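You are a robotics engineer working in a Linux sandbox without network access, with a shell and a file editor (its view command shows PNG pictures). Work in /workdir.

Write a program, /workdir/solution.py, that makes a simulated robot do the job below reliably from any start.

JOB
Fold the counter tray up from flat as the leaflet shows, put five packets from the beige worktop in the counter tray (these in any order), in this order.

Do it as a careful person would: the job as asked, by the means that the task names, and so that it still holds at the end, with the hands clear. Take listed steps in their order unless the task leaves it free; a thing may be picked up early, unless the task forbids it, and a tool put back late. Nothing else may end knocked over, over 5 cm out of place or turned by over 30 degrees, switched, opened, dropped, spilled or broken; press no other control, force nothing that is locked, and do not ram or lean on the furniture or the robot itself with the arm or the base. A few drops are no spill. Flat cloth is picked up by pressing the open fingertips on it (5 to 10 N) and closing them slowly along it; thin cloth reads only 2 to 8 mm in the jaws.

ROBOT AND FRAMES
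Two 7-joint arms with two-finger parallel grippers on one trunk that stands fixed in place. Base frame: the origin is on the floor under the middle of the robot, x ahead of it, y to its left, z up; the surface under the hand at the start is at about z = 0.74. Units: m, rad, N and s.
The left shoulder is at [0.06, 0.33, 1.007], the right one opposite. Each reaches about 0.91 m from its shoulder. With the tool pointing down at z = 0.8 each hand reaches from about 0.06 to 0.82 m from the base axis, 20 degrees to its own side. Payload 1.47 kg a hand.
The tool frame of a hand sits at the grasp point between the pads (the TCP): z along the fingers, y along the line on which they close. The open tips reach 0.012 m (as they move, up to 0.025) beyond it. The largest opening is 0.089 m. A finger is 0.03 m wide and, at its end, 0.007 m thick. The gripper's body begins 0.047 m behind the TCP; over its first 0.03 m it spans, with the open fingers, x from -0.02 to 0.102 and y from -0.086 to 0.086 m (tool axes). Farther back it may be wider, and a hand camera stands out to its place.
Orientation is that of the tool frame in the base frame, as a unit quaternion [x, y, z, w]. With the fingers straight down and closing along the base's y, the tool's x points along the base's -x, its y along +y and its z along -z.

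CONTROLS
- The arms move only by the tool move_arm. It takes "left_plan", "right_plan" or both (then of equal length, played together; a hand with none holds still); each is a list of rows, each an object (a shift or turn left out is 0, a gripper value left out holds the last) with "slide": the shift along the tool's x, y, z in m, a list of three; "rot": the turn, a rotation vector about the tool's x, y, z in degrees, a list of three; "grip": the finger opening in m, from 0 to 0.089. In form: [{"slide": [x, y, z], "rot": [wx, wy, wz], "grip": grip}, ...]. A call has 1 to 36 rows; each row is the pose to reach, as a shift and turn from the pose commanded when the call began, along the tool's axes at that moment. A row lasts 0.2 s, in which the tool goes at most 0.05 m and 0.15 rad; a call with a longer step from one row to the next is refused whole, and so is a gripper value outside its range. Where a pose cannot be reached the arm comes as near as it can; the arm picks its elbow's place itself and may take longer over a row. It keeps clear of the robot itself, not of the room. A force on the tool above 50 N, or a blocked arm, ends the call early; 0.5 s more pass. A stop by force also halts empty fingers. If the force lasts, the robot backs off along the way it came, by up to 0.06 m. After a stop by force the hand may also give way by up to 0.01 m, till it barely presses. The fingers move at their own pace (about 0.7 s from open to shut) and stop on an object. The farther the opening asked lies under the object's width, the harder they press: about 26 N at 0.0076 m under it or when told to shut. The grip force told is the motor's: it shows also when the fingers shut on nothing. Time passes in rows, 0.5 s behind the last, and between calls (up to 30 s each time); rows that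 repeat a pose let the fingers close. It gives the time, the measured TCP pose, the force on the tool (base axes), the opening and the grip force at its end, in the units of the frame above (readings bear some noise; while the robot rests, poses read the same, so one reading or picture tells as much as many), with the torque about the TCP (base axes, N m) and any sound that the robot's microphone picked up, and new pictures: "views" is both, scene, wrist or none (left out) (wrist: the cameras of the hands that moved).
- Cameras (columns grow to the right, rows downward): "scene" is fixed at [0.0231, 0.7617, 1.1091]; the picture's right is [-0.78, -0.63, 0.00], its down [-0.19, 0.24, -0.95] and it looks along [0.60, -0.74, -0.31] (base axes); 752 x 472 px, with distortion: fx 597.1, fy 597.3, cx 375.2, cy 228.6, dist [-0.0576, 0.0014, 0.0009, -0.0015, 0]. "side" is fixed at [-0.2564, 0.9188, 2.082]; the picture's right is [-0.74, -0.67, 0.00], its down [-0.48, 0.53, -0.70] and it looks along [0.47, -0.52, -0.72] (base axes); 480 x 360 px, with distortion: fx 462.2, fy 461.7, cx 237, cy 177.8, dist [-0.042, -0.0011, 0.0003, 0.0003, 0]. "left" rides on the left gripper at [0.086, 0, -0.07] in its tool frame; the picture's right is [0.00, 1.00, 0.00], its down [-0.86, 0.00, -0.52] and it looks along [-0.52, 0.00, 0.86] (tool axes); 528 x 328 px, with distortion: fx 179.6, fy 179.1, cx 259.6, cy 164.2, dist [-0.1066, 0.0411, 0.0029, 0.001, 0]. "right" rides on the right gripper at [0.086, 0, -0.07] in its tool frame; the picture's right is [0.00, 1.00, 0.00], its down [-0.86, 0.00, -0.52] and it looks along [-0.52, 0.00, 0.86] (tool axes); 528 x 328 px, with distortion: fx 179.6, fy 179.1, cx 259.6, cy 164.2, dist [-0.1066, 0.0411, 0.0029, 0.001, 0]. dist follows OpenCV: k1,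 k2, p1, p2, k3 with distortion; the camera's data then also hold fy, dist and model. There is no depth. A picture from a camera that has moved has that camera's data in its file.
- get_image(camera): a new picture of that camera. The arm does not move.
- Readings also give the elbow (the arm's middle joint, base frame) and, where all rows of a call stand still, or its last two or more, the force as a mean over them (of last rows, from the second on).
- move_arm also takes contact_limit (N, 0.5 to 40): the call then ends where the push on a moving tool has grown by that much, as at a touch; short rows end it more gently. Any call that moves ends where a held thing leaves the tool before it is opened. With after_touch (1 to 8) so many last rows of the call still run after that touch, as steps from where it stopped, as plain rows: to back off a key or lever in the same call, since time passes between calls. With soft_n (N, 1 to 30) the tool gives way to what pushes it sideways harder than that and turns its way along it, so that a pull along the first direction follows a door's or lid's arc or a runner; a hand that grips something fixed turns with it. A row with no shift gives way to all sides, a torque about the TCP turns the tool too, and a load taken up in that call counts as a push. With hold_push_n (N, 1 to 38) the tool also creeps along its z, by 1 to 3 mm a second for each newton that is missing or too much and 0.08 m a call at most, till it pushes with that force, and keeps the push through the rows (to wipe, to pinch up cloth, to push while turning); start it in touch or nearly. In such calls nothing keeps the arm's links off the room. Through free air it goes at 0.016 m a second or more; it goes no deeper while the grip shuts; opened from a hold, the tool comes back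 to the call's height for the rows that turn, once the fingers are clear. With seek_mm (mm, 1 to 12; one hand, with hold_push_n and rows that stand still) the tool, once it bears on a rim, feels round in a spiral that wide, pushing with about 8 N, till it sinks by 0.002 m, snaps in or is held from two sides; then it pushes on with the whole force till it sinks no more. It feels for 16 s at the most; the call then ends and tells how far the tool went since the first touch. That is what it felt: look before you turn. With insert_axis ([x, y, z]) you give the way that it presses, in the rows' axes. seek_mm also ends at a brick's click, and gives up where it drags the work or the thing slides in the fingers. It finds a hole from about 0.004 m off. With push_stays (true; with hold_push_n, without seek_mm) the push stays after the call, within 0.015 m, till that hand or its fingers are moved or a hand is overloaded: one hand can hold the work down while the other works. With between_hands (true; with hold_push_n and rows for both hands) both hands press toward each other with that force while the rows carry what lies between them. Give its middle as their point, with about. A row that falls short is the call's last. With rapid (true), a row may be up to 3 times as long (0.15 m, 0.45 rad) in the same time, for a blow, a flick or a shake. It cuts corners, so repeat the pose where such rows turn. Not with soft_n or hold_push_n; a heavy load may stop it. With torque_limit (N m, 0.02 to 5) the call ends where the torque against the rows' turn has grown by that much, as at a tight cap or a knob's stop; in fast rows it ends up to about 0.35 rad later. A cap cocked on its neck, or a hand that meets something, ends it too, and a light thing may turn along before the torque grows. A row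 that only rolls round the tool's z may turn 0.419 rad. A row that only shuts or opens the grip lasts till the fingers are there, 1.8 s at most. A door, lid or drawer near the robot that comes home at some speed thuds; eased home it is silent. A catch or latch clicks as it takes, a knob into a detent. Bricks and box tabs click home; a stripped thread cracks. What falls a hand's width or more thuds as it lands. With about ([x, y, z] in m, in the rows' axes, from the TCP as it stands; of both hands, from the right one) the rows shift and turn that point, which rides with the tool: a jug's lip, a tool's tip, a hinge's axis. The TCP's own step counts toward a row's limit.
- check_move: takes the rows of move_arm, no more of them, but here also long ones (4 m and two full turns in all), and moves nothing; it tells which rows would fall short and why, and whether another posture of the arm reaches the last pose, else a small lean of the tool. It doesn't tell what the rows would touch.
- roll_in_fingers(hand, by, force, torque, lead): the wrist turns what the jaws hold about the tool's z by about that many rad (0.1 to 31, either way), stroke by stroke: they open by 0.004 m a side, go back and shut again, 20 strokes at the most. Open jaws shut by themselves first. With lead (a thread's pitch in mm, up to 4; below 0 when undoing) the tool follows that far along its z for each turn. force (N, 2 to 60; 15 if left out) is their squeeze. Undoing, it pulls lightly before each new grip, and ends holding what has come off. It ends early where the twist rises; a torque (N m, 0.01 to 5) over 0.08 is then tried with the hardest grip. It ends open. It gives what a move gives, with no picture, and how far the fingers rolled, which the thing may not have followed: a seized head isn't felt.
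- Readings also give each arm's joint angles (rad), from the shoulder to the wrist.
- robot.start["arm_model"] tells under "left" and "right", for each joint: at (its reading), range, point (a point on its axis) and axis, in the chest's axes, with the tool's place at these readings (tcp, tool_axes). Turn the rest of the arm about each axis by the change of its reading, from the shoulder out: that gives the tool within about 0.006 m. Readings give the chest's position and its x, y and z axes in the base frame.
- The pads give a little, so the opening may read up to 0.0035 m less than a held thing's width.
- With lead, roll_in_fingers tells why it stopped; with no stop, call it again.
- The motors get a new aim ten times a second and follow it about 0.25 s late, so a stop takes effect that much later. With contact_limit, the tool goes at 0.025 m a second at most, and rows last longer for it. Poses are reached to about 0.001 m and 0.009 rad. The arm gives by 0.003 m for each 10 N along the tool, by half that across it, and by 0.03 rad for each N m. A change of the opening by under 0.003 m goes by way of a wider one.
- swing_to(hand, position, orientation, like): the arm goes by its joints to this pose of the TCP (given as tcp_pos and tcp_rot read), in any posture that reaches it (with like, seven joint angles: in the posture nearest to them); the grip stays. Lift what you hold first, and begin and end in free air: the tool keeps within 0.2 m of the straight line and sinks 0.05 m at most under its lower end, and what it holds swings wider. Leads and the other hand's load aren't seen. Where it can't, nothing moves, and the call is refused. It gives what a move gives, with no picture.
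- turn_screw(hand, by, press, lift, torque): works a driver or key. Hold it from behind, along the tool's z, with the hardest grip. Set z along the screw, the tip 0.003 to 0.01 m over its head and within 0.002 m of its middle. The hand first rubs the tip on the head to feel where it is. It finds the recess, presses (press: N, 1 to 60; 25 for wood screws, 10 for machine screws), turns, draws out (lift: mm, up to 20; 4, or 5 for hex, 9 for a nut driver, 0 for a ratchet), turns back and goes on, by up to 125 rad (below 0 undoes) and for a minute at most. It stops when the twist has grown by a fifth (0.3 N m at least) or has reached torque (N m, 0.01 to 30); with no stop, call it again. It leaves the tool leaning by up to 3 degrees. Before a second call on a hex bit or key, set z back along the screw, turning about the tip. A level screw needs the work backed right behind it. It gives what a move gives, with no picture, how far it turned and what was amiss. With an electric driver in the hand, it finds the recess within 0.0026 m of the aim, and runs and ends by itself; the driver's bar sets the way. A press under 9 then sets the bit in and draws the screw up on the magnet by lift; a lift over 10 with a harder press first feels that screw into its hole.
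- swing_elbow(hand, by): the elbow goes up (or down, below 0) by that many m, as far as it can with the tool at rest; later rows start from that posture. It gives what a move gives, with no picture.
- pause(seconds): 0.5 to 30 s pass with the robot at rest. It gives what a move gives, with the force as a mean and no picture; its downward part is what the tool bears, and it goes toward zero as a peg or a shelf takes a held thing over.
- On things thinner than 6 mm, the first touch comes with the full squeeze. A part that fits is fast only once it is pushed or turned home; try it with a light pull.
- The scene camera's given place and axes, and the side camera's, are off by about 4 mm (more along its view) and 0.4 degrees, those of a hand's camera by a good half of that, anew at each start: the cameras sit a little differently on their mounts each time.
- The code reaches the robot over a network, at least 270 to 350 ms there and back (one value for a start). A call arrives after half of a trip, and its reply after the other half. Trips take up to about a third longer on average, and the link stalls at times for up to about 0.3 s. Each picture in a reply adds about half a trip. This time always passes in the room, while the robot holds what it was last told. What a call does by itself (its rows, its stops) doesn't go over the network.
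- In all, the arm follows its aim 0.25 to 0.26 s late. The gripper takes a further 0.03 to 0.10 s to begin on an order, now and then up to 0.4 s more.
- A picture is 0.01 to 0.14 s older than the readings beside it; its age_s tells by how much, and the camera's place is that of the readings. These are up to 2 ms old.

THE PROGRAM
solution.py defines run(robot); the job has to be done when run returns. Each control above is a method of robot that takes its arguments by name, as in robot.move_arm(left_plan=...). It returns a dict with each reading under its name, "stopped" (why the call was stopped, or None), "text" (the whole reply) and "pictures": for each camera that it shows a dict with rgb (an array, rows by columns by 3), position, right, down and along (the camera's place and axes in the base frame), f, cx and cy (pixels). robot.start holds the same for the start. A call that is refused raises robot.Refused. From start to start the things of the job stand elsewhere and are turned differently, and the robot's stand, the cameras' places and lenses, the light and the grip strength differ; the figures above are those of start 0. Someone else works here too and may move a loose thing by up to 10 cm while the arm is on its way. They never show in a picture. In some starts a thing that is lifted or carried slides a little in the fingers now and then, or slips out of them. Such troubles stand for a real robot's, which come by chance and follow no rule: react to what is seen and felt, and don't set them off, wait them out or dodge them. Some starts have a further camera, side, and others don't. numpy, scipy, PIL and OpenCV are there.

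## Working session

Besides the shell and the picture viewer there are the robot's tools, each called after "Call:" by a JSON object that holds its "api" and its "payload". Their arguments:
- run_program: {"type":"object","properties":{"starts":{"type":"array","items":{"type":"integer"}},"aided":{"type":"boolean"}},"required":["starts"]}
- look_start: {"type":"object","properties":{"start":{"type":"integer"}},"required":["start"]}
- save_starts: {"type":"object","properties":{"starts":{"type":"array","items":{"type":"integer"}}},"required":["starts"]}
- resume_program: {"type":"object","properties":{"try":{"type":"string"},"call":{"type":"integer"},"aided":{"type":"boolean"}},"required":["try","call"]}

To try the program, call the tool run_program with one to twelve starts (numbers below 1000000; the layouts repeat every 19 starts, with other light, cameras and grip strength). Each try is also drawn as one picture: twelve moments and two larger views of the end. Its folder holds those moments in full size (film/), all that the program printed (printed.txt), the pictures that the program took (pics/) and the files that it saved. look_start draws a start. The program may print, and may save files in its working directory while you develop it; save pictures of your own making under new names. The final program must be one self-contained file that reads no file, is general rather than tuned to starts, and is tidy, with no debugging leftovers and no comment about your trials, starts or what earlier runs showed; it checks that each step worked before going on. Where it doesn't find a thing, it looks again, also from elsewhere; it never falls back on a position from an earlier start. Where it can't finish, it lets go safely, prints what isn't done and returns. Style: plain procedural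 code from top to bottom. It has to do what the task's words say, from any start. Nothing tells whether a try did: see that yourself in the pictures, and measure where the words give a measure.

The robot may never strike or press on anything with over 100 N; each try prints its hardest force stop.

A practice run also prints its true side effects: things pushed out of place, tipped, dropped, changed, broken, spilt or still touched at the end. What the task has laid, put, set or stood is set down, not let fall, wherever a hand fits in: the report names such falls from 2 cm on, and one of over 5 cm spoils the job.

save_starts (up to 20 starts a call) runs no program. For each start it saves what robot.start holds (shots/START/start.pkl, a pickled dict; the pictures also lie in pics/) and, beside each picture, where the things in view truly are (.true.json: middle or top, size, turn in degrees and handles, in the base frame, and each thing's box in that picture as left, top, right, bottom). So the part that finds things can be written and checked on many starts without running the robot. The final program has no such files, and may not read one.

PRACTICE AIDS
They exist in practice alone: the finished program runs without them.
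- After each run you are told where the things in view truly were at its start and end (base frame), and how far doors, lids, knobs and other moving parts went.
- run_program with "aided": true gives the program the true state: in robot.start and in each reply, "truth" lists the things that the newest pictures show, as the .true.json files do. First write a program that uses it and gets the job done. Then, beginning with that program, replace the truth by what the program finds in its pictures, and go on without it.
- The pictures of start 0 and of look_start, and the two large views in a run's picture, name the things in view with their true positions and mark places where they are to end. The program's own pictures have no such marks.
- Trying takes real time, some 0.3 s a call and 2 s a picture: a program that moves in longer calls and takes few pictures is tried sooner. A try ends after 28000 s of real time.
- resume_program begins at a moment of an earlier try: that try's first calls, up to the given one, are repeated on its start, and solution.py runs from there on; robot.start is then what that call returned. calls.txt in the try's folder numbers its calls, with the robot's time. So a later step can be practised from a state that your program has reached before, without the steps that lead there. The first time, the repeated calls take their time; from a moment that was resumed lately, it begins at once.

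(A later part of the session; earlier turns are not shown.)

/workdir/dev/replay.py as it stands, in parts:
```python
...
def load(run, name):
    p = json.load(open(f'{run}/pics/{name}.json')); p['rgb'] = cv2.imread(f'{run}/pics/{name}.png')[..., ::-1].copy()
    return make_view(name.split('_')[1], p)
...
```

```bash
cd /workdir; cat dev/hooks.py; cat dev/short.sh dev/lg.sh dev/last.sh dev/l2.sh dev/c.sh; cat start0/pics/000_scene.json | head -50; ls shots | head -30; ls shots/1 shots/1/pics
```

```text
# ======================================================== dev hooks
import sys, pickle, base64, time as _time
np.set_printoptions(precision=1, suppress=True, linewidth=250)
_LOG = open('log.txt', 'w')
D = dict(calls=0, truth={}, packets=[], verbose=True, scene=False, seen=set())
def log(*a): print(*a, file=_LOG, flush=True)
def _wrap(a): return (a + np.pi / 2) % np.pi - np.pi / 2
def _note(r):
    tr = r.get('truth')
    if not tr: return
    if isinstance(tr, dict): tr = tr.get('things', tr)
    D['prev_packets'] = D.get('now_packets', []); D['now_packets'] = [t for t in tr if t['name'] == 'packet']; D['last_packets'] = D['now_packets'] + D['prev_packets']
    for t in tr:
        if t['name'] == 'packet': D['packets'] = [p for p in D['packets'] if np.hypot(p['centre'][0] - t['centre'][0], p['centre'][1] - t['centre'][1]) > 0.03] + [t]
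        else: D['truth'][t['name']] = t
def _pl(t): return np.array([t['centre'][0], t['centre'][1], _wrap(np.radians(t['yaw'] - 90))])
def _err(a, b): return np.r_[(a[:2] - b[:2]) * 1000, np.degrees(_wrap(a[2] - b[2]))]
def true_folds():
    T = D['truth']
    if 'counter tray' not in T: return {}
    c, u, v = axes(_pl(T['counter tray'])); f = {}
    for n, t in T.items():
        if 'now' not in t: continue
        d = np.array(t['pivot']) - c; e, s = int(np.sign(d @ u)), int(np.sign(d @ v))
        k = ('ear', s, e) if 'ear' in n else ('outer', e) if 'outer' in n else ('inner', e) if 'inner' in n else ('top', e) if 'top' in n else ('wall', s)
        f[k] = t['now']
    return f
def angles():
    f = true_folds()
    if not f: return ''
    g = lambda *k: '%.0f' % f[k] if k in f else '?'
    return 'W %s %s | ' % (g('wall', 1), g('wall', -1)) + ' | '.join('%s E %s %s F %s %s %s' % (n, g('ear', 1, e), g('ear', -1, e), g('outer', e), g('top', e), g('inner', e)) for n, e in (('L', 1), ('R', -1))) + (' tilt %s' % D['truth']['counter tray']['tilt'] if D['truth']['counter tray']['tilt'] else '')
def tray_err():
    return str(_err(state['tray'], _pl(D['truth']['counter tray']))) if 'counter tray' in D['truth'] and 'tray' in state else ''
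class Spy:
    def __init__(s, robot): s._r = robot; s.start = robot.start; s.Refused = robot.Refused; _note(robot.start)
    def __getattr__(s, n):
        f = getattr(s._r, n)
        def g(**kw):
            r = f(**kw); D['calls'] += 1; _note(r)
            if r.get('heard'): log('      heard', r['heard'])
            if r.get('stopped'): log('      STOP', D['calls'], r['stopped'][:130])
            if n != 'check_move' and 'out of reach' in r.get('text', ''): log('      REACH', [l for l in r['text'].split('\n') if 'out of reach' in l][0][:220])
            return r
        return g
_move = move
def move(ways, step=0.04, **options):
    fr = sys._getframe(1); who = '%s:%d' % (fr.f_code.co_name, fr.f_lineno - fr.f_code.co_firstlineno)
    try: return _move(ways, step, **options)
    finally:
        if D['verbose'] and fr.f_code.co_name not in ('travel', 'feel_down'):
            if D['scene']: state['robot'].get_image(camera='scene')
            c, u, v = axes(state['tray']) if 'tray' in state else (0, np.eye(3)[1], np.eye(3)[0]); B = np.array([u, v, UP])
            log('   %d %s' % (D['calls'], who), ' | '.join('%s e%s f%s g%.1f/%.0f' % (h[0], B @ (measured(h)[0] - ways[h][-1][0]) * 1000 if h in ways else '', np.round(B @ force_on(h)).astype(int), measured(h)[2] * 1000, state['reply'][h + '_gripper_force']) for h in HANDS if h in ways or np.linalg.norm(force_on(h)) > 3).replace('  ', ' ').replace('[ ', '['), angles() if D['scene'] else '')
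def _logged(name, after):
    f = globals()[name]
    def g(*a, **k):
        r = f(*a, **k); after(r, *a, **k); return r
    globals()[name] = g
_logged('locate_tray', lambda r, free=(): log('  located', D['calls'], np.round(state['tray'] * (1000, 1000, 57.3)).astype(int), 'err', tray_err(), D['fit'], ' '.join('%s=%.0f' % (''.join(map(str, k)), state['folds'][k]) for k in sorted({*free, ('wall', 1), ('wall', -1)})), '||', angles()))
_logged('confirm_tray', lambda r, hands: log('  confirmed err', tray_err(), D['fit']))
_logged('feel_down', lambda r, poses: log('  felt', {h[0]: round(1000 * x, 1) for h, x in r.items()}))
def packet_errs():
    return [np.round(min((_err(q, _pl(t)) for t in D['packets']), key=lambda e: np.hypot(*e[:2]))).astype(int) for q in state['packets']] if D['packets'] else len(state['packets'])
_logged('survey', lambda r: log('survey', np.round(state['tray'] * (1000, 1000, 57.3)).astype(int), 'err', tray_err(), 'mounts', *[m * 1000 for m in state['mount'].values()], 'packets', *np.atleast_1d(packet_errs())))
def checkpoint(name):
    log('== %s call %d t=%.0f' % (name, D['calls'], state['reply']['time']))
    pickle.dump((D['calls'], {k: v for k, v in state.items() if k not in ('robot', 'reply')}), open('cp_%d.pkl' % D['calls'], 'wb'))
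_begin = begin
def begin(robot):
    _begin(Spy(robot))
    if 'SAVED' in globals():
        D['calls'], saved = pickle.loads(base64.b64decode(SAVED)); state.update(saved); state['taken'] = {}; D['steps'] = 0
        state['reply'] = state['robot'].pause(seconds=0.5)
_fit_outline = fit_outline
def fit_outline(*a, **k):
    r = _fit_outline(*a, **k); D['fit'] = 'share %.2f sd %s' % (r[2], r[1][:3] * (1000, 1000, 57.3)); return r
_fit_tray = fit_tray
def fit_tray(views, place, free=(), mounts=False):
    r = _fit_tray(views, place, free, mounts)
    if r is None or D.get('dump'):
        if r is None: log('  NOFIT', D['calls'], D['fit'], angles())
        pickle.dump(([{k: (x.astype(np.float16) if getattr(x, 'ndim', 0) == 2 and x.size > 100 else x) for k, x in w.items()} for w in views], place, free, {k: v for k, v in state.items() if k not in ('robot', 'reply')}, D['truth']), open('fit_%d.pkl' % D['calls'], 'wb'))
    return r
def dump_views(name, views):
    pickle.dump((views, {k: v for k, v in state.items() if k not in ('robot', 'reply')}, D['truth'], D.get('last_packets', [])), open('%s_%d.pkl' % (name, D['calls']), 'wb'))

_persist = persist
def persist(step, arguments, tries):
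    name = step.__name__ + str(arguments or '')
    D['steps'] = D.get('steps', 0) + 1
    if D['steps'] <= state.get('done_steps', 0): return
    if D['steps'] > D.get('stop_after', 99): raise Failed('dev stop')
    _persist(step, arguments, tries); state['done_steps'] = D['steps']; checkpoint(name + ' ' + angles())
_let_go = let_go
def let_go():
    import traceback; e = sys.exc_info()[1]
    log('FAILED', D['calls'], e, [(f.name, f.lineno) for f in traceback.extract_tb(e.__traceback__)][1:5] if e else '', angles()); state['robot'].get_image(camera='scene'); log('   now', angles()); _let_go()
_find_inside = find_inside
def find_inside(views):
    r = _find_inside(views)
    if D.get('dump_inside', True): dump_views('inside', [{k: (x.astype(np.float16) if getattr(x, 'ndim', 0) == 2 and x.size > 100 else x) for k, x in w.items()} for w in views])
    log('  inside', len(r), *[np.round(min((_err(q, _pl(t)) for t in D['last_packets']), key=lambda e: np.hypot(*e[:2]))).astype(int) for q in r] if D.get('last_packets') else []); return r
_logged('take_stock', lambda r: log('  stock', len(state['inside']), *[np.round(p * (1000, 1000, 57.3)).astype(int) for p in state['packets']]))
_logged('park', lambda r, i, places: log('  parked', np.round(state['packets'][i] * (1000, 1000, 57.3)).astype(int)))
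_logged('working_place', lambda r: log('  working place', np.round(r[0] * (1000, 1000, 57.3)).astype(int), r[1]))
_logged('plan_slots', lambda r: log('  slots %.3f' % r[1], *[np.round(p * (1000, 1000, 57.3)).astype(int) for p in r[0]]))
def joint_log():
    _g = Spy.__getattr__
    def getattr_(s, n):
        f = _g(s, n)
        def g(**kw):
            r = f(**kw)
            if n in ('move_arm', 'pause'):
                log('    J', D['calls'], *['%s %s p %s F %s' % (h[0], np.round(np.degrees(r[h + '_joint angles']), 1), np.round(np.array(r[h + '_tcp_pos']) * 1000, 1), np.round(r[h + '_contact_force']).astype(int)) for h in HANDS])
            return r
        return g
    Spy.__getattr__ = getattr_
def tray_z():
    T = D['truth']; t = T.get('counter tray')
    return 'z %.1f' % ((t['centre'][2] - 0.7415) * 1000) if t else ''
def pads(hand):
    p, R, g = measured(hand); c, u, v = axes(_pl(D['truth']['counter tray'])); out = u * SIDE[hand]
    y = R[:, 1] * np.sign(R[:, 1] @ out); tip = p + R[:, 2] * tip_length(g) - c
    return 'in(%.0f,%.0f) out(%.0f,%.0f) lean %.0f' % (*[1000 * x for q in (tip - y * g / 2, tip + y * g / 2) for x in (q @ out, q[2])], np.degrees(np.arcsin(-R[:, 2] @ out)))
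def flap_state(hand):
    f = true_folds(); a = [f.get((k, SIDE[hand]), np.nan) for k in FLAP]; L = flap_line(*a) * 1000
    return 'F %.0f %.0f %.0f edge(%.0f,%.0f) E %.0f %.0f tilt %s %s' % (*a, *L[3], f.get(('ear', 1, SIDE[hand]), np.nan), f.get(('ear', -1, SIDE[hand]), np.nan), D['truth']['counter tray']['tilt'], tray_z())
def show(hand, tag=''):
    state['robot'].get_image(camera='scene'); c, u, v = axes(state['tray'])
    log('  *', D['calls'], tag, pads(hand), 'f', np.round(np.array([u * SIDE[hand], v, UP]) @ force_on(hand)).astype(int), 'g%.1f/%.0f' % (measured(hand)[2] * 1000, state['reply'][hand + '_gripper_force']), flap_state(hand), 'tray', tray_err())
def rowwise(hand, poses, step, tag='', every=1):
    rows = short_rows([{hand: p} for p in poses], step)
    for i in range(0, len(rows), every):
        move({hand: [r[hand] for r in rows[i:i + every]]}, 0.05); show(hand, tag)
def sync(hand):
    D['verbose'] = False
    state['robot'].get_image(camera='scene')
    state['aim'] = {h: measured(h) for h in HANDS}
    state['tray'] = _pl(D['truth']['counter tray']); show(hand, 'start')
sh /workdir/dev/lg.sh ${1:-1} "$2" | sed -E 's/np.float64//g; s/ e\[[^]]*\]//g; s/ sd \[[^]]*\]//; s/-0 /0 /g; s/ \| L E 0 0 F 0 0 -?0 \| R E 0 0 F 0 0 -?0//; s/stopped in //; s/; the commanded.*//' | cut -c1-170
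# lg.sh [n runs] [grep pattern]
for d in $(ls -d /workdir/runs/* | tail -${1:-1}); do echo "## $d"; grep -E "${2:-.}" $d/log.txt | sed -E 's/\[ +/[/g; s/([^ ]) +/\1 /g' | cut -c1-250; tail -4 $d/printed.txt | cut -c1-250; done
cd /workdir; for r in $(ls runs | tail -${1:-1}); do echo "# $r"; sh dev/c.sh $r 0 999 'hold_tray|confirmed|felt|press_end:[59]|lock_end:(7|18|21) |stock|working|let_go' | sed -E 's/W [0-9?]+ [0-9?]+ \| L E 90 90 F 90 9[0-9] 8[0-9] \|//; s/l e f\[[^]]*\] g0\.[0-9]\/[0-9]+ \| //; s/ear[-0-9=]+ //g'; tail -3 runs/$r/printed.txt | cut -c1-200; done; date
sh /workdir/dev/last.sh | sed -E 's/ tilt.*//; s/ err \[[^]]*\] f \[[^]]*\]//g; s/ hold \[.*//' | sed -E "${1:-s/zzz//}" | paste -sd' ' | sed -E 's/ \[([A-Za-z][^ ]*\]|[0-9]+\])/\n[\1/g; s/  +/ /g'
# c.sh RUN FROM TO [exclude]
sed -E 's/\[ +/[/g; s/([^ ]) +/\1 /g; s/np.float64//g; s/ sd \[[^]]*\]//; s/ e\[[^]]*\]//g; s/-0 /0 /g; s/ \| L E 0 0 F 0 0 -?0 \| R E 0 0 F 0 0 -?0//; s/stopped in //; s/; the commanded.*//' /workdir/runs/$1/log.txt | awk -v a=$2 -v b=$3 '{n=0; if ($1 ~ /^[0-9]+$/) n=$1; else if ($2 ~ /^[0-9]+$/ && $1 != "stock" && $1 != "inside") n=$2; if (n) cur=n+0; if (cur>=a && cur<=b) print}' | grep -vE "${4:-hold_tray|confirmed|felt}" | cut -c1-200
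{"position": [0.0231, 0.7617, 1.1091], "right": [-0.7762, -0.6305, 0.0], "down": [-0.1931, 0.2378, -0.9519], "along": [0.6002, -0.7389, -0.3063], "f": 597.1, "cx": 375.2, "cy": 228.6, "fy": 597.3, "dist": [-0.0576, 0.0014, 0.0009, -0.0015, 0], "model": "radial", "age_s": 0.053}0
1
10
100
101
102
103
104
105
106
107
108
109
11
110
111
112
113
114
115
116
117
118
12
13
14
15
16
17
18
shots/1:
pics
start.pkl

shots/1/pics:
000_left.json
000_left.png
000_left.true.json
000_right.json
000_right.png
000_right.true.json
000_scene.json
000_scene.png
000_scene.true.json
000_side.json
000_side.png
000_side.true.json
```

```bash
cd /workdir; awk '{printf "%s:%s:%s ", $1,$2,substr($4,1,1)} END {print ""}' runs/136_start210/calls.txt; ls runs/136_start210/pics/*.png | sed 's/.*\///' | tr '\n' ' '
```

```text
1:2.6:m 2:3.0:g 3:3.6:g 4:7.5:m 5:7.9:g 6:8.4:g 7:12.2:m 8:12.6:g 9:13.1:g 10:16.9:m 11:17.2:g 12:17.8:g 13:22.0:m 14:22.4:g 15:23.6:m 16:26.9:m 17:29.0:m 18:31.6:m 19:35.8:m 20:37.4:m 21:39.2:m 22:43.0:m 23:44.0:m 24:47.1:m 25:48.2:m 26:48.6:g 27:50.5:m 28:53.5:m 29:54.5:m 30:57.0:m 31:60.0:m 32:60.3:g 33:60.9:g 34:70.3:m 35:71.5:m 36:71.9:g 37:72.4:g 38:76.3:m 39:76.7:g 40:77.2:g 41:81.0:m 42:81.4:g 43:81.9:g 44:85.7:m 45:86.0:g 46:86.5:g 47:90.2:m 48:90.5:g 49:92.6:m 50:95.8:m 51:98.7:m 52:101.0:m 53:105.1:m 54:106.4:m 55:108.2:m 56:111.3:m 57:112.3:m 58:115.0:m 59:115.4:g 60:115.9:g 61:120.0:m 62:121.0:m 63:121.4:g 64:121.9:g 65:126.4:m 66:127.4:m 67:128.5:m 68:129.5:m 69:130.6:m 70:132.5:m 71:135.6:m 72:138.7:m 73:141.5:m 74:143.1:m 75:146.8:m 76:147.1:g 77:147.7:g 78:149.2:m 79:149.6:g 80:150.1:g 81:153.2:m 82:153.5:g 83:154.0:g 84:158.5:m 85:159.6:m 86:160.6:m 87:161.6:m 88:162.7:m 89:163.8:m 90:165.4:m 91:168.5:m 92:169.5:m 93:172.6:m 94:174.3:m 95:175.8:m 96:178.2:m 97:178.6:g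 98:179.1:g 99:182.3:m 100:182.6:g 101:183.2:g 102:187.6:m 103:188.7:m 104:189.7:m 105:190.8:m 106:192.6:m 107:193.7:m 108:195.3:m 109:197.8:m 110:198.9:m 111:199.9:m 112:203.0:m 113:204.8:m 114:207.0:m 115:209.4:m 116:209.8:g 117:210.3:g 118:213.4:m 119:213.8:g 120:214.3:g 121:218.8:m 122:219.9:m 123:220.9:m 124:222.0:m 125:223.1:m 126:224.4:m 127:229.0:m 128:230.0:m 129:231.2:m 130:232.3:m 131:263.1:p 132:265.5:m 133:267.5:m 134:269.9:m 135:270.2:g 136:270.7:g 137:274.1:m 138:275.2:m 139:275.5:g 140:276.1:g 141:280.5:m 142:281.6:m 143:282.7:m 144:283.8:m 145:284.8:m 146:286.4:m 147:289.0:m 148:292.1:m 149:293.8:m 150:295.3:m 151:298.3:m 152:299.4:m 153:299.7:g 154:300.2:g 155:303.3:m 156:303.6:g 157:304.1:g 158:308.6:m 159:309.6:m 160:310.6:m 161:311.8:m 162:313.4:m 163:315.9:m 164:318.9:m 165:320.3:m 166:321.9:m 167:324.4:m 168:324.8:g 169:325.4:g 170:328.5:m 171:328.9:g 172:329.4:g 173:333.9:m 174:335.0:m 175:336.0:m 176:337.1:m 177:338.2:m 178:339.7:m 179:344.1:m 180:375.0:p 181:377.4:m 182:379.2:m 183:382.2:m 184:382.5:g 185:383.0:g 186:387.4:m 187:387.8:g 188:389.2:m 189:392.5:m 190:394.7:m 191:396.7:m 192:400.9:m 193:402.2:m 194:404.1:m 195:407.1:m 196:409.5:m 197:409.9:g 198:411.9:m 199:415.9:m 200:418.0:m 201:420.0:m 202:424.0:m 203:425.3:m 204:427.1:m 205:430.2:m 206:432.0:m 207:432.4:g 208:432.9:g 209:437.5:m 210:437.9:g 211:438.4:g 212:442.8:m 213:443.9:m 214:444.9:m 215:446.0:m 216:447.0:m 217:448.9:m 218:450.7:m 219:452.6:m 220:454.4:m 221:456.0:m 222:459.6:m 223:460.0:g 224:460.5:g 225:462.3:m 226:462.6:g 227:463.1:g 228:465.6:m 229:466.0:g 230:469.7:m 231:471.6:m 232:472.6:m 233:473.6:m 234:474.0:g 235:476.6:m 236:477.7:m 237:480.9:m 238:484.6:m 239:490.5:p 240:493.3:m 241:495.8:m 242:499.0:m 243:502.7:m 244:508.5:p 245:511.1:m 246:514.0:m 247:514.3:g 248:514.8:g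 249:517.6:m 250:518.7:m 251:519.0:g 252:522.8:m 253:524.6:m 254:525.7:m 255:526.8:m 256:527.1:g 257:529.2:m 258:532.5:m 259:536.3:m 260:542.2:p 261:544.8:m 262:547.3:m 263:550.5:m 264:554.3:m 265:560.2:p 266:563.0:m 267:565.6:m 268:566.6:m 269:567.0:g 270:567.5:g 271:572.3:m 272:572.7:g 273:573.1:g 274:577.6:m 275:578.7:m 276:579.8:m 277:580.9:m 278:581.9:m 279:582.9:m 280:584.6:m 281:586.1:m 282:588.8:m 283:590.5:m 284:592.7:m 285:596.5:m 286:596.9:g 287:597.4:g 288:600.3:m 289:600.6:g 290:604.5:m 291:606.3:m 292:607.6:m 293:608.6:m 294:608.9:g 295:613.0:m 296:616.0:m 297:617.3:m 298:618.9:m 299:620.0:m 300:621.2:m 301:629.4:m 302:630.6:m 303:633.4:m 304:636.5:m 305:642.0:m 306:643.6:m 307:646.9:m 308:649.5:m 309:653.8:m 310:654.8:m 311:656.6:m 312:658.0:m 313:659.5:m 314:660.5:m 315:662.2:m 316:664.8:m 317:668.1:m 318:670.2:m 319:673.8:m 320:674.9:m 321:675.2:g 322:675.7:g 323:680.3:m 324:680.6:g 325:681.1:g 326:685.6:m 327:686.7:m 328:687.7:m 329:688.8:m 330:689.9:m 331:691.5:m 332:693.0:m 333:695.6:m 334:697.4:m 335:699.0:m 336:702.7:m 337:703.0:g 338:703.5:g 339:706.9:m 340:707.2:g 341:711.0:m 342:712.8:m 343:713.9:m 344:715.1:m 345:715.4:g 346:719.3:m 347:722.4:m 348:723.6:m 349:725.3:m 350:733.4:m 351:734.8:m 352:737.6:m 353:740.8:m 354:746.2:m 355:748.4:m 356:751.6:m 357:753.2:m 358:757.2:m 359:758.3:m 360:760.1:m 361:761.5:m 362:763.0:m 363:764.7:m 364:767.1:m 365:770.4:m 366:772.2:m 367:775.9:m 368:776.2:g 369:776.7:g 370:780.8:m 371:783.4:m 372:784.4:m 373:784.7:g 374:786.7:m 375:790.7:m 376:792.2:m 377:796.1:m 378:796.4:g 379:796.9:g 380:798.2:m 381:802.4:m 382:803.7:m 383:805.5:m 384:806.6:m 385:809.7:m 386:810.7:m 387:811.2:g 388:813.1:m 389:816.5:m 390:819.1:m 391:822.5:m 392:823.5:m 393:823.9:g 394:824.4:g 395:826.5:m 396:830.6:m 397:831.9:m 398:833.7:m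 399:837.4:m 400:839.8:m 401:840.9:m 402:841.2:g 403:842.4:m 404:845.7:m 405:847.6:m 406:852.3:m 407:853.4:m 408:853.8:g 409:854.3:g 410:855.6:m 411:859.8:m 412:861.1:m 413:863.0:m 414:864.0:m 415:868.2:m 416:868.6:g 417:870.5:m 418:874.5:m 419:876.7:m 420:881.2:m 421:881.5:g 422:882.0:g 423:883.3:m 424:887.5:m 425:888.8:m 426:890.6:m 427:891.8:m 428:895.6:m 429:896.7:m 430:897.0:g 431:898.2:m 432:901.5:m 433:903.6:m 434:907.4:m 435:907.8:g 436:908.4:g 437:909.7:m 438:914.0:m 439:915.3:m 440:917.2:m 441:920.8:m 442:921.2:g 443:921.7:g 444:926.3:m 445:927.3:m 446:927.7:g 447:928.2:g 448:932.1:m 
000_left.png 000_right.png 000_scene.png 000_side.png 002_left.png 003_right.png 006_left.png 007_right.png 009_left.png 011_right.png 013_left.png 014_right.png 017_right.png 034_right.png 042_left.png 043_right.png 047_left.png 048_right.png 051_left.png 052_right.png 054_left.png 056_right.png 058_left.png 059_right.png 062_right.png 077_left.png 078_right.png 082_left.png 083_right.png 098_left.png 099_right.png 101_left.png 102_right.png 105_left.png 106_right.png 122_left.png 123_right.png 126_left.png 127_right.png 144_left.png 145_right.png 147_left.png 149_right.png 166_left.png 167_right.png 170_left.png 171_right.png 186_left.png 187_right.png 189_left.png 190_right.png 202_left.png 203_right.png 206_left.png 207_right.png 220_left.png 221_right.png 223_right.png 234_right.png 245_left.png 246_right.png 248_left.png 249_right.png 262_left.png 263_right.png 265_left.png 266_right.png 268_left.png 274_left.png 288_left.png 289_right.png 292_right.png 298_right.png 312_left.png 313_right.png 315_left.png 316_right.png 330_left.png 331_right.png 333_left.png 338_left.png 367_left.png 368_right.png 370_left.png 371_right.png 384_left.png 385_right.png 387_right.png 392_right.png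 417_left.png 418_right.png 422_right.png 427_left.png 428_right.png 437_right.png 443_left.png 444_right.png 453_left.png 459_left.png 460_right.png 467_left.png 472_left.png 473_right.png 482_left.png 487_left.png 488_right.png 494_left.png 495_right.png 498_left.png 499_right.png 
```

```bash
cd /workdir; cp solution.py dev/clean_136.py; cat > solution.py <<'E'
def run(robot):
    print(robot.start["text"][:1500])
E
python3 dev/tile.py 2>&1 | head -3; cat dev/tile.py; python3 -c "
import json; d=json.load(open('shots/1/pics/000_scene.true.json')); 
d = d if isinstance(d,list) else d.get('things',d)
for t in d: print(t if t['name']=='packet' else t['name'])"
```

```text
Traceback (most recent call last):
  File "/workdir/dev/tile.py", line 3, in <module>
    out,cols,sc=sys.argv[1],int(sys.argv[2]),float(sys.argv[3])
import sys,cv2,numpy as np,os
# tile.py out cols scale files...   (file may carry :x0,y0,x1,y1)
out,cols,sc=sys.argv[1],int(sys.argv[2]),float(sys.argv[3])
ims=[]
for f in sys.argv[4:]:
    crop=None
    if ':' in f: f,c=f.split(':'); crop=list(map(int,c.split(',')))
    im=cv2.imread(f)
    if crop: im=im[crop[1]:crop[3],crop[0]:crop[2]]
    im=cv2.resize(im,None,fx=sc,fy=sc,interpolation=cv2.INTER_CUBIC if sc>1 else cv2.INTER_AREA)
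    cv2.putText(im,os.path.basename(f)[:-4],(4,16),0,0.55,(0,255,255),1)
    ims.append(im)
H=max(i.shape[0] for i in ims);W=max(i.shape[1] for i in ims)
rows=-(-len(ims)//cols)
T=np.zeros((rows*H,cols*W,3),np.uint8)
for k,im in enumerate(ims): T[k//cols*H:k//cols*H+im.shape[0],k%cols*W:k%cols*W+im.shape[1]]=im
cv2.imwrite(out,T)
counter tray
{'name': 'packet', 'centre': [0.708, 0.396, 0.76], 'size': [0.076, 0.044, 0.04], 'yaw': -71.0, 'tilt': 0, 'foot_top_z': [0.74, 0.78], 'box': [314, 181, 351, 203]}
counter tray inside
{'name': 'packet', 'centre': [0.62, -0.347, 0.76], 'size': [0.076, 0.044, 0.04], 'yaw': -93.0, 'tilt': 0, 'foot_top_z': [0.74, 0.78], 'box': [528, 378, 596, 426]}
{'name': 'packet', 'centre': [0.595, 0.409, 0.76], 'size': [0.076, 0.044, 0.04], 'yaw': -118.0, 'tilt': 0, 'foot_top_z': [0.74, 0.78], 'box': [273, 188, 295, 214]}
{'name': 'packet', 'centre': [0.503, -0.229, 0.76], 'size': [0.076, 0.044, 0.04], 'yaw': -59.0, 'tilt': 0, 'foot_top_z': [0.74, 0.78], 'box': [400, 364, 465, 404]}
{'name': 'packet', 'centre': [0.509, 0.39, 0.76], 'size': [0.076, 0.044, 0.04], 'yaw': -82.0, 'tilt': 0, 'foot_top_z': [0.74, 0.78], 'box': [233, 201, 269, 226]}
counter tray right inner wall
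counter tray right wall top
counter tray right outer wall
counter tray right front ear
counter tray right back ear
counter tray front wall
counter tray back wall
```

Call:
{"api": "resume_program", "payload": {"try": "136_start210", "call": 28, "aided": true}}

```text
start 210: the program ran to its end; ended at 54 s after 0 calls; force stops 0; side effects: none; picture: runs/137_start210/film.png
truly, at the start (base frame, m): counter tray middle [0.637, 0.084, 0.741], turned -128.0 degrees; packet middle [0.708, 0.395, 0.76], turned -71.0 degrees; counter tray inside top [0.641, 0.081, 0.743], turned -128.0 degrees; packet middle [0.62, -0.347, 0.76], turned -93.0 degrees; packet middle [0.595, 0.408, 0.76], turned -118.0 degrees; packet middle [0.502, -0.229, 0.76], turned -59.0 degrees; packet middle [0.51, 0.39, 0.76], turned -82.0 degrees; counter tray right inner wall middle [0.489, -0.104, 0.741], turned to 0.0 degrees (shut 90.0, open 0.0); counter tray right wall top middle [0.508, -0.081, 0.741], turned to 0.0 degrees (shut 90.0, open 0.0); counter tray right outer wall middle [0.526, -0.058, 0.741], turned to 0.0 degrees (shut 90.0, open 0.0); counter tray right front ear middle [0.443, 0.002, 0.741], turned to 0.0 degrees (shut 90.0, open 0.0); counter tray right back ear middle [0.603, -0.124, 0.741], turned to 0.0 degrees (shut 90.0, open 0.0); counter tray front wall middle [0.556, 0.147, 0.741], turned to 0.0 degrees (shut 90.0, open 0.0); counter tray back wall middle [0.718, 0.02, 0.741], turned to 0.0 degrees (shut 90.0, open 0.0); counter tray left front ear middle [0.672, 0.291, 0.741], turned to 0.0 degrees (shut 90.0, open 0.0)
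truly, at the end (base frame, m): counter tray middle [0.637, 0.084, 0.741], turned -128.0 degrees; packet middle [0.519, -0.467, 0.76], turned -59.0 degrees; counter tray inside top [0.641, 0.081, 0.743], turned -128.0 degrees; packet middle [0.679, -0.332, 0.76], turned -93.0 degrees; packet middle [0.595, 0.408, 0.76], turned -118.0 degrees; packet middle [0.51, 0.39, 0.76], turned -82.0 degrees; packet middle [0.708, 0.395, 0.76], turned -71.0 degrees; counter tray right back ear middle [0.603, -0.124, 0.741], turned to 0.0 degrees (shut 90.0, open 0.0); counter tray left front ear middle [0.672, 0.291, 0.741], turned to 0.0 degrees (shut 90.0, open 0.0); counter tray front wall middle [0.556, 0.147, 0.741], turned to 0.0 degrees (shut 90.0, open 0.0); counter tray right inner wall middle [0.489, -0.104, 0.741], turned to 0.0 degrees (shut 90.0, open 0.0); counter tray right wall top middle [0.508, -0.081, 0.741], turned to 0.0 degrees (shut 90.0, open 0.0); counter tray right outer wall middle [0.526, -0.058, 0.741], turned to 0.0 degrees (shut 90.0, open 0.0); counter tray left outer wall middle [0.749, 0.225, 0.741], turned to 0.0 degrees (shut 90.0, open 0.0); counter tray left wall top middle [0.767, 0.248, 0.741], turned to 0.0 degrees (shut 90.0, open 0.0); counter tray left inner wall middle [0.786, 0.271, 0.741], turned to 0.0 degrees (shut 90.0, open 0.0)
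truly, parts that move: counter tray right inner wall turns from 90 (shut) to 0 (open) degrees: 0 at the start, 0 to 0 on the way, 0 at the end; counter tray right wall top turns from 90 (shut) to 0 (open) degrees: 0 at the start, 0 to 0 on the way, 0 at the end; counter tray right outer wall turns from 90 (shut) to 0 (open) degrees: 0 at the start, 0 to 0 on the way, 0 at the end; counter tray right front ear turns from 90 (shut) to 0 (open) degrees: 0 at the start, 0 to 0 on the way, 0 at the end; counter tray right back ear turns from 90 (shut) to 0 (open) degrees: 0 at the start, 0 to 0 on the way, 0 at the end; counter tray front wall turns from 90 (shut) to 0 (open) degrees: 0 at the start, 0 to 0 on the way, 0 at the end; counter tray back wall turns from 90 (shut) to 0 (open) degrees: 0 at the start, 0 to 0 on the way, 0 at the end; counter tray left front ear turns from 90 (shut) to 0 (open) degrees: 0 at the start, 0 to 0 on the way, 0 at the end
time: 53.5
left_tcp_pos: [0.5201, 0.3155, 0.94]
left_tcp_rot: [0.707, 0.707, -0.001, 0.002]
left_contact_force: [0.5, 0.9, 0.3]
left_torque: [0.03, 0.01, -0.01]
left_finger_gap: 0.0557
left_gripper_force: 0.0
left_joint angles: [0.831, -0.003, -0.799, 2.126, 0.0, 1.018, 1.602]
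left_elbow: [0.1139, 0.3288, 1.3004]
right_tcp_pos: [0.6227, -0.348, 0.7891]
right_tcp_rot: [-0.691, 0.723, -0.003, 0.002]
right_contact_force: [0.3, -0.6, 0.7]
right_torque: [0.01, -0.01, -0.01]
right_finger_gap: 0.062
right_gripper_force: 0.4
right_joint angles: [0.218, 0.553, -0.276, 1.85, 0.209, 0.759, 1.447]
right_elbow: [0.2548, -0.3003, 1.2294]
right joints allow a turn about the tool's z of: [2.094, -5.236]
chest position: [0.0001, -0.0001, 1.0071]
chest axes: [[1.0, 0.0, 0.0], [0.0, 1.0, 0.0], [0.0, 0.0, 1.0]]
stopped in row 6 (right hand): the force on the tool changed by as much as was asked; the commanded pose now lies on the row's line, as far along as the tool got
```

Call:
{"api": "resume_program", "payload": {"try": "136_start210", "call": 206, "aided": true}}

```text
start 210: the program ran to its end; ended at 432 s after 0 calls; force stops 0; side effects: none; picture: runs/138_start210/film.png
truly, at the start (base frame, m): counter tray middle [0.637, 0.084, 0.741], turned -128.0 degrees; packet middle [0.708, 0.395, 0.76], turned -71.0 degrees; counter tray inside top [0.641, 0.081, 0.743], turned -128.0 degrees; packet middle [0.62, -0.347, 0.76], turned -93.0 degrees; packet middle [0.595, 0.408, 0.76], turned -118.0 degrees; packet middle [0.502, -0.229, 0.76], turned -59.0 degrees; packet middle [0.51, 0.39, 0.76], turned -82.0 degrees; counter tray right inner wall middle [0.489, -0.104, 0.741], turned to 0.0 degrees (shut 90.0, open 0.0); counter tray right wall top middle [0.508, -0.081, 0.741], turned to 0.0 degrees (shut 90.0, open 0.0); counter tray right outer wall middle [0.526, -0.058, 0.741], turned to 0.0 degrees (shut 90.0, open 0.0); counter tray right front ear middle [0.443, 0.002, 0.741], turned to 0.0 degrees (shut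 90.0, open 0.0); counter tray right back ear middle [0.603, -0.124, 0.741], turned to 0.0 degrees (shut 90.0, open 0.0); counter tray front wall middle [0.556, 0.147, 0.741], turned to 0.0 degrees (shut 90.0, open 0.0); counter tray back wall middle [0.718, 0.02, 0.741], turned to 0.0 degrees (shut 90.0, open 0.0); counter tray left front ear middle [0.672, 0.291, 0.741], turned to 0.0 degrees (shut 90.0, open 0.0)
truly, at the end (base frame, m): counter tray middle [0.569, -0.115, 0.741], turned -113.0 degrees; packet middle [0.524, -0.491, 0.76], turned -58.0 degrees; counter tray inside top [0.573, -0.116, 0.743], turned -113.0 degrees; packet middle [0.718, -0.402, 0.76], turned -93.0 degrees; packet middle [0.595, 0.408, 0.76], turned -118.0 degrees; packet middle [0.51, 0.39, 0.76], turned -82.0 degrees; packet middle [0.708, 0.395, 0.76], turned -71.0 degrees; counter tray right back ear middle [0.575, -0.317, 0.767], turned to -12.6 degrees (shut 90.0, open 0.0); counter tray left front ear middle [0.564, 0.087, 0.766], turned to -8.6 degrees (shut 90.0, open 0.0); counter tray left outer wall middle [0.639, 0.051, 0.742], turned to 0.0 degrees (shut 90.0, open 0.0); counter tray right outer wall middle [0.499, -0.281, 0.742], turned to 0.0 degrees (shut 90.0, open 0.0); counter tray left wall top middle [0.651, 0.078, 0.742], turned to -0.0 degrees (shut 90.0, open 0.0); counter tray right wall top middle [0.487, -0.308, 0.742], turned to -0.0 degrees (shut 90.0, open 0.0); counter tray left inner wall middle [0.662, 0.106, 0.742], turned to 0.0 degrees (shut 90.0, open 0.0); counter tray right inner wall middle [0.476, -0.335, 0.742], turned to 0.0 degrees (shut 90.0, open 0.0); counter tray left back ear middle [0.718, 0.021, 0.767], turned to -12.7 degrees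 (shut 90.0, open 0.0)
truly, parts that move: counter tray right inner wall turns from 90 (shut) to 0 (open) degrees: 0 at the start, 0 to 0.1 on the way, 0 at the end; counter tray right wall top turns from 90 (shut) to 0 (open) degrees: 0 at the start, 0 to 0 on the way, -0 at the end; counter tray right outer wall turns from 90 (shut) to 0 (open) degrees: 0 at the start, 0 to 0.2 on the way, 0 at the end; counter tray right front ear turns from 90 (shut) to 0 (open) degrees: 0 at the start, -21.2 to 0 on the way, -8.6 at the end; counter tray right back ear turns from 90 (shut) to 0 (open) degrees: 0 at the start, -27.8 to 0 on the way, -12.6 at the end; counter tray front wall turns from 90 (shut) to 0 (open) degrees: 0 at the start, 0 to 145.3 on the way, 86.8 at the end; counter tray back wall turns from 90 (shut) to 0 (open) degrees: 0 at the start, 0 to 148 on the way, 88.3 at the end; counter tray left front ear turns from 90 (shut) to 0 (open) degrees: 0 at the start, -21.2 to 0 on the way, -8.6 at the end
time: 432.0
left_tcp_pos: [0.5808, 0.0665, 0.909]
left_tcp_rot: [0.833, 0.553, -0.002, -0.002]
left_contact_force: [0.5, 0.9, 0.3]
left_torque: [0.03, 0.01, -0.01]
left_finger_gap: 0.0561
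left_gripper_force: 0.0
left_joint angles: [0.52, 0.435, -0.063, 1.632, 0.03, 1.082, 1.62]
left_elbow: [0.2119, 0.2478, 1.2514]
right_tcp_pos: [0.5605, -0.2945, 0.9092]
right_tcp_rot: [-0.554, 0.832, 0.0, 0.0]
right_contact_force: [0.3, -0.2, 0.0]
right_torque: [0.0, 0.01, 0.0]
right_finger_gap: 0.056
right_gripper_force: 0.1
right_joint angles: [-0.204, 0.173, 0.29, 2.011, -0.059, 0.967, 2.082]
right_elbow: [0.1608, -0.3353, 1.2864]
left joints allow a turn about the tool's z of: [5.236, -1.571]
right joints allow a turn about the tool's z of: [0.873, -5.76]
chest position: [0.0001, -0.0001, 1.0071]
chest axes: [[1.0, 0.0, 0.0], [0.0, 1.0, 0.0], [0.0, 0.0, 1.0]]
```

Call:
{"api": "resume_program", "payload": {"try": "136_start210", "call": 369, "aided": true}}

```text
start 210: the program ran to its end; ended at 777 s after 0 calls; force stops 0; side effects: none; picture: runs/139_start210/film.png
truly, at the start (base frame, m): counter tray middle [0.637, 0.084, 0.741], turned -128.0 degrees; packet middle [0.708, 0.395, 0.76], turned -71.0 degrees; counter tray inside top [0.641, 0.081, 0.743], turned -128.0 degrees; packet middle [0.62, -0.347, 0.76], turned -93.0 degrees; packet middle [0.595, 0.408, 0.76], turned -118.0 degrees; packet middle [0.502, -0.229, 0.76], turned -59.0 degrees; packet middle [0.51, 0.39, 0.76], turned -82.0 degrees; counter tray right inner wall middle [0.489, -0.104, 0.741], turned to 0.0 degrees (shut 90.0, open 0.0); counter tray right wall top middle [0.508, -0.081, 0.741], turned to 0.0 degrees (shut 90.0, open 0.0); counter tray right outer wall middle [0.526, -0.058, 0.741], turned to 0.0 degrees (shut 90.0, open 0.0); counter tray right front ear middle [0.443, 0.002, 0.741], turned to 0.0 degrees (shut 90.0, open 0.0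); counter tray right back ear middle [0.603, -0.124, 0.741], turned to 0.0 degrees (shut 90.0, open 0.0); counter tray front wall middle [0.556, 0.147, 0.741], turned to 0.0 degrees (shut 90.0, open 0.0); counter tray back wall middle [0.718, 0.02, 0.741], turned to 0.0 degrees (shut 90.0, open 0.0); counter tray left front ear middle [0.672, 0.291, 0.741], turned to 0.0 degrees (shut 90.0, open 0.0)
truly, at the end (base frame, m): counter tray middle [0.543, -0.089, 0.741], turned -91.0 degrees; packet middle [0.524, -0.491, 0.76], turned -58.0 degrees; counter tray inside top [0.547, -0.089, 0.743], turned -91.0 degrees; packet middle [0.718, -0.402, 0.76], turned -93.0 degrees; packet middle [0.595, 0.408, 0.76], turned -118.0 degrees; packet middle [0.51, 0.39, 0.76], turned -82.0 degrees; packet middle [0.708, 0.395, 0.76], turned -71.0 degrees; counter tray left wall top middle [0.546, 0.061, 0.794], turned to 94.1 degrees (shut 90.0, open 0.0); counter tray right wall top middle [0.541, -0.239, 0.794], turned to 94.7 degrees (shut 90.0, open 0.0); counter tray left front ear middle [0.502, 0.062, 0.769], turned to 89.6 degrees (shut 90.0, open 0.0); counter tray right back ear middle [0.584, -0.24, 0.768], turned to 89.6 degrees (shut 90.0, open 0.0); counter tray left outer wall middle [0.546, 0.064, 0.768], turned to 89.5 degrees (shut 90.0, open 0.0); counter tray left inner wall middle [0.545, 0.057, 0.768], turned to 85.1 degrees (shut 90.0, open 0.0); counter tray right outer wall middle [0.541, -0.243, 0.768], turned to 89.5 degrees (shut 90.0, open 0.0); counter tray right inner wall middle [0.541, -0.235, 0.768], turned to 84.5 degrees (shut 90.0, open 0.0); counter tray left back ear middle [0.588, 0.06, 0.768], turned to 89.6 degrees (shut 90.0, open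 0.0)
truly, parts that move: counter tray right inner wall turns from 90 (shut) to 0 (open) degrees: 0 at the start, 0 to 108.8 on the way, 84.5 at the end; counter tray right wall top turns from 90 (shut) to 0 (open) degrees: 0 at the start, 0 to 99.3 on the way, 94.7 at the end; counter tray right outer wall turns from 90 (shut) to 0 (open) degrees: 0 at the start, 0 to 90.5 on the way, 89.5 at the end; counter tray right front ear turns from 90 (shut) to 0 (open) degrees: 0 at the start, -8.6 to 150.5 on the way, 89.6 at the end; counter tray right back ear turns from 90 (shut) to 0 (open) degrees: 0 at the start, -12.6 to 157.2 on the way, 89.6 at the end; counter tray front wall turns from 90 (shut) to 0 (open) degrees: 0 at the start, 0 to 86.6 on the way, 86.2 at the end; counter tray back wall turns from 90 (shut) to 0 (open) degrees: 0 at the start, 0 to 88.3 on the way, 86.2 at the end; counter tray left front ear turns from 90 (shut) to 0 (open) degrees: 0 at the start, -8.6 to 148.9 on the way, 89.6 at the end
taken
```

Call:
{"api": "resume_program", "payload": {"try": "136_start210", "call": 390}}

```text
start 210: the program ran to its end; ended at 819 s after 0 calls; force stops 0; side effects: taster broken; taster is still touched; picture: runs/140_start210/film.png
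truly, at the start (base frame, m): counter tray middle [0.637, 0.084, 0.741], turned -128.0 degrees; packet middle [0.708, 0.395, 0.76], turned -71.0 degrees; counter tray inside top [0.641, 0.081, 0.743], turned -128.0 degrees; packet middle [0.62, -0.347, 0.76], turned -93.0 degrees; packet middle [0.595, 0.408, 0.76], turned -118.0 degrees; packet middle [0.502, -0.229, 0.76], turned -59.0 degrees; packet middle [0.51, 0.39, 0.76], turned -82.0 degrees; counter tray right inner wall middle [0.489, -0.104, 0.741], turned to 0.0 degrees (shut 90.0, open 0.0); counter tray right wall top middle [0.508, -0.081, 0.741], turned to 0.0 degrees (shut 90.0, open 0.0); counter tray right outer wall middle [0.526, -0.058, 0.741], turned to 0.0 degrees (shut 90.0, open 0.0); counter tray right front ear middle [0.443, 0.002, 0.741], turned to 0.0 degrees (shut 90.0, open 0.0); counter tray right back ear middle [0.603, -0.124, 0.741], turned to 0.0 degrees (shut 90.0, open 0.0); counter tray front wall middle [0.556, 0.147, 0.741], turned to 0.0 degrees (shut 90.0, open 0.0); counter tray back wall middle [0.718, 0.02, 0.741], turned to 0.0 degrees (shut 90.0, open 0.0); counter tray left front ear middle [0.672, 0.291, 0.741], turned to 0.0 degrees (shut 90.0, open 0.0)
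truly, at the end (base frame, m): counter tray middle [0.543, -0.089, 0.741], turned -91.0 degrees; packet middle [0.527, -0.489, 0.76], turned -58.0 degrees; counter tray inside top [0.547, -0.089, 0.743], turned -91.0 degrees; packet middle [0.516, -0.136, 0.763], turned -1.0 degrees; packet middle [0.595, 0.408, 0.76], turned -118.0 degrees; packet middle [0.51, 0.39, 0.76], turned -82.0 degrees; packet middle [0.708, 0.395, 0.76], turned -71.0 degrees; counter tray left wall top middle [0.546, 0.061, 0.794], turned to 94.1 degrees (shut 90.0, open 0.0); counter tray left outer wall middle [0.546, 0.064, 0.768], turned to 89.5 degrees (shut 90.0, open 0.0); counter tray right outer wall middle [0.541, -0.243, 0.768], turned to 89.5 degrees (shut 90.0, open 0.0); counter tray right wall top middle [0.541, -0.239, 0.794], turned to 94.7 degrees (shut 90.0, open 0.0); counter tray right front ear middle [0.497, -0.239, 0.769], turned to 89.6 degrees (shut 90.0, open 0.0); counter tray right inner wall middle [0.541, -0.235, 0.768], turned to 84.5 degrees (shut 90.0, open 0.0); counter tray front wall middle [0.465, -0.088, 0.768], turned to 86.1 degrees (shut 90.0, open 0.0); counter tray back wall middle [0.62, -0.09, 0.768], turned to 88.7 degrees (shut 90.0, open 0.0); leaflet middle [0.965, 0.041, 0.873], turned -98.0 degrees
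truly, parts that move: counter tray right inner wall turns from 90 (shut) to 0 (open) degrees: 0 at the start, 0 to 84.5 on the way, 84.5 at the end; counter tray right wall top turns from 90 (shut) to 0 (open) degrees: 0 at the start, 0 to 94.7 on the way, 94.7 at the end; counter tray right outer wall turns from 90 (shut) to 0 (open) degrees: 0 at the start, 0 to 89.5 on the way, 89.5 at the end; counter tray right front ear turns from 90 (shut) to 0 (open) degrees: 0 at the start, 0 to 89.6 on the way, 89.6 at the end; counter tray right back ear turns from 90 (shut) to 0 (open) degrees: 0 at the start, 0 to 0 on the way, 0 at the end; counter tray front wall turns from 90 (shut) to 0 (open) degrees: 0 at the start, 0 to 86.1 on the way, 86.1 at the end; counter tray back wall turns from 90 (shut) to 0 (open) degrees: 0 at the start, 0 to 88.7 on the way, 88.7 at the end; counter tray left front ear turns from 90 (shut) to 0 (open) degrees: 0 at the start, 0 to 0 on the way, 0 at the end
time: 819.1
left_tcp_pos: [0.5439, 0.1719, 0.9297]
left_tcp_rot: [0.711, 0.703, -0.002, -0.001]
left_contact_force: [0.5, 0.9, 0.3]
left_mean force: [0.16, 0.04, -0.04]
left_torque: [0.01, 0.0, 0.03]
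left_finger_gap: 0.0556
left_gripper_force: 0.0
left_joint angles: [0.494, 0.169, -0.19, 1.946, 0.04, 1.031, 1.847]
left_elbow: [0.1526, 0.2947, 1.287]
right_tcp_pos: [0.5283, -0.4903, 0.7731]
right_tcp_rot: [0.876, -0.482, 0.002, 0.0]
right_contact_force: [-0.1, 0.2, 0.0]
right_mean force: [0.28, 0.13, 0.08]
right_torque: [0.01, -0.01, 0.0]
right_finger_gap: 0.0373
right_gripper_force: 27.2
right_joint angles: [-0.443, 0.394, 0.113, 2.147, -0.079, 0.602, 0.731]
right_elbow: [0.2086, -0.3919, 1.2577]
right joints allow a turn about the tool's z of: [3.142, -4.363]
chest position: [0.0001, -0.0001, 1.0071]
chest axes: [[1.0, 0.0, 0.0], [0.0, 1.0, 0.0], [0.0, 0.0, 1.0]]
```

Call:
{"api": "resume_program", "payload": {"try": "136_start210", "call": 413}}

```text
start 210: the program ran to its end; ended at 863 s after 0 calls; force stops 0; side effects: taster broken; picture: runs/141_start210/film.png
truly, at the start (base frame, m): counter tray middle [0.637, 0.084, 0.741], turned -128.0 degrees; packet middle [0.708, 0.395, 0.76], turned -71.0 degrees; counter tray inside top [0.641, 0.081, 0.743], turned -128.0 degrees; packet middle [0.62, -0.347, 0.76], turned -93.0 degrees; packet middle [0.595, 0.408, 0.76], turned -118.0 degrees; packet middle [0.502, -0.229, 0.76], turned -59.0 degrees; packet middle [0.51, 0.39, 0.76], turned -82.0 degrees; counter tray right inner wall middle [0.489, -0.104, 0.741], turned to 0.0 degrees (shut 90.0, open 0.0); counter tray right wall top middle [0.508, -0.081, 0.741], turned to 0.0 degrees (shut 90.0, open 0.0); counter tray right outer wall middle [0.526, -0.058, 0.741], turned to 0.0 degrees (shut 90.0, open 0.0); counter tray right front ear middle [0.443, 0.002, 0.741], turned to 0.0 degrees (shut 90.0, open 0.0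); counter tray right back ear middle [0.603, -0.124, 0.741], turned to 0.0 degrees (shut 90.0, open 0.0); counter tray front wall middle [0.556, 0.147, 0.741], turned to 0.0 degrees (shut 90.0, open 0.0); counter tray back wall middle [0.718, 0.02, 0.741], turned to 0.0 degrees (shut 90.0, open 0.0); counter tray left front ear middle [0.672, 0.291, 0.741], turned to 0.0 degrees (shut 90.0, open 0.0)
truly, at the end (base frame, m): counter tray middle [0.543, -0.089, 0.741], turned -91.0 degrees; packet middle [0.567, -0.187, 0.763], turned -1.0 degrees; counter tray inside top [0.547, -0.089, 0.743], turned -91.0 degrees; packet middle [0.516, -0.136, 0.763], turned -1.0 degrees; packet middle [0.575, -0.089, 0.763], turned 179.0 degrees; packet middle [0.595, 0.408, 0.76], turned -118.0 degrees; packet middle [0.708, 0.395, 0.76], turned -71.0 degrees; counter tray back wall middle [0.62, -0.09, 0.768], turned to 88.7 degrees (shut 90.0, open 0.0); counter tray front wall middle [0.465, -0.088, 0.768], turned to 86.1 degrees (shut 90.0, open 0.0); counter tray left wall top middle [0.546, 0.061, 0.794], turned to 94.1 degrees (shut 90.0, open 0.0); counter tray right wall top middle [0.541, -0.239, 0.794], turned to 94.7 degrees (shut 90.0, open 0.0); counter tray left inner wall middle [0.545, 0.057, 0.768], turned to 85.1 degrees (shut 90.0, open 0.0); counter tray right inner wall middle [0.541, -0.235, 0.768], turned to 84.5 degrees (shut 90.0, open 0.0); counter tray left outer wall middle [0.546, 0.064, 0.768], turned to 89.5 degrees (shut 90.0, open 0.0); counter tray right outer wall middle [0.541, -0.243, 0.768], turned to 89.5 degrees (shut 90.0, open 0.0); leaflet middle [0.965, 0.041, 0.873], turned -98.0 degrees
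truly, parts that move: counter tray right inner wall turns from 90 (shut) to 0 (open) degrees: 0 at the start, 0 to 84.5 on the way, 84.5 at the end; counter tray right wall top turns from 90 (shut) to 0 (open) degrees: 0 at the start, 0 to 94.7 on the way, 94.7 at the end; counter tray right outer wall turns from 90 (shut) to 0 (open) degrees: 0 at the start, 0 to 89.5 on the way, 89.5 at the end; counter tray right front ear turns from 90 (shut) to 0 (open) degrees: 0 at the start, 0 to 0 on the way, 0 at the end; counter tray right back ear turns from 90 (shut) to 0 (open) degrees: 0 at the start, 0 to 0 on the way, 0 at the end; counter tray front wall turns from 90 (shut) to 0 (open) degrees: 0 at the start, 0 to 86.1 on the way, 86.1 at the end; counter tray back wall turns from 90 (shut) to 0 (open) degrees: 0 at the start, 0 to 88.7 on the way, 88.7 at the end; counter tray left front ear turns from 90 (shut) to 0 (open) degrees: 0 at the start, 0 to 0 on the way, 0 at the end
time: 863.0
left_tcp_pos: [0.5732, -0.089, 0.8682]
left_tcp_rot: [1.0, -0.011, 0.001, -0.002]
left_contact_force: [0.4, 1.0, -0.2]
left_torque: [0.03, 0.01, -0.01]
left_finger_gap: 0.0465
left_gripper_force: 0.0
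left_joint angles: [0.604, 0.775, 0.127, 1.21, -0.101, 1.164, 0.714]
left_elbow: [0.2569, 0.1868, 1.1804]
right_tcp_pos: [0.5412, -0.3496, 0.931]
right_tcp_rot: [-0.704, 0.71, 0.001, -0.001]
right_contact_force: [0.2, -0.2, 0.0]
right_torque: [0.0, 0.01, 0.0]
right_finger_gap: 0.056
right_gripper_force: 0.1
right_joint angles: [-0.213, 0.08, 0.176, 2.053, -0.017, 1.014, 1.552]
right_elbow: [0.1348, -0.3363, 1.2944]
left joints allow a turn about the tool's z of: [4.014, -2.618]
chest position: [0.0001, -0.0001, 1.0071]
chest axes: [[1.0, 0.0, 0.0], [0.0, 1.0, 0.0], [0.0, 0.0, 1.0]]
```

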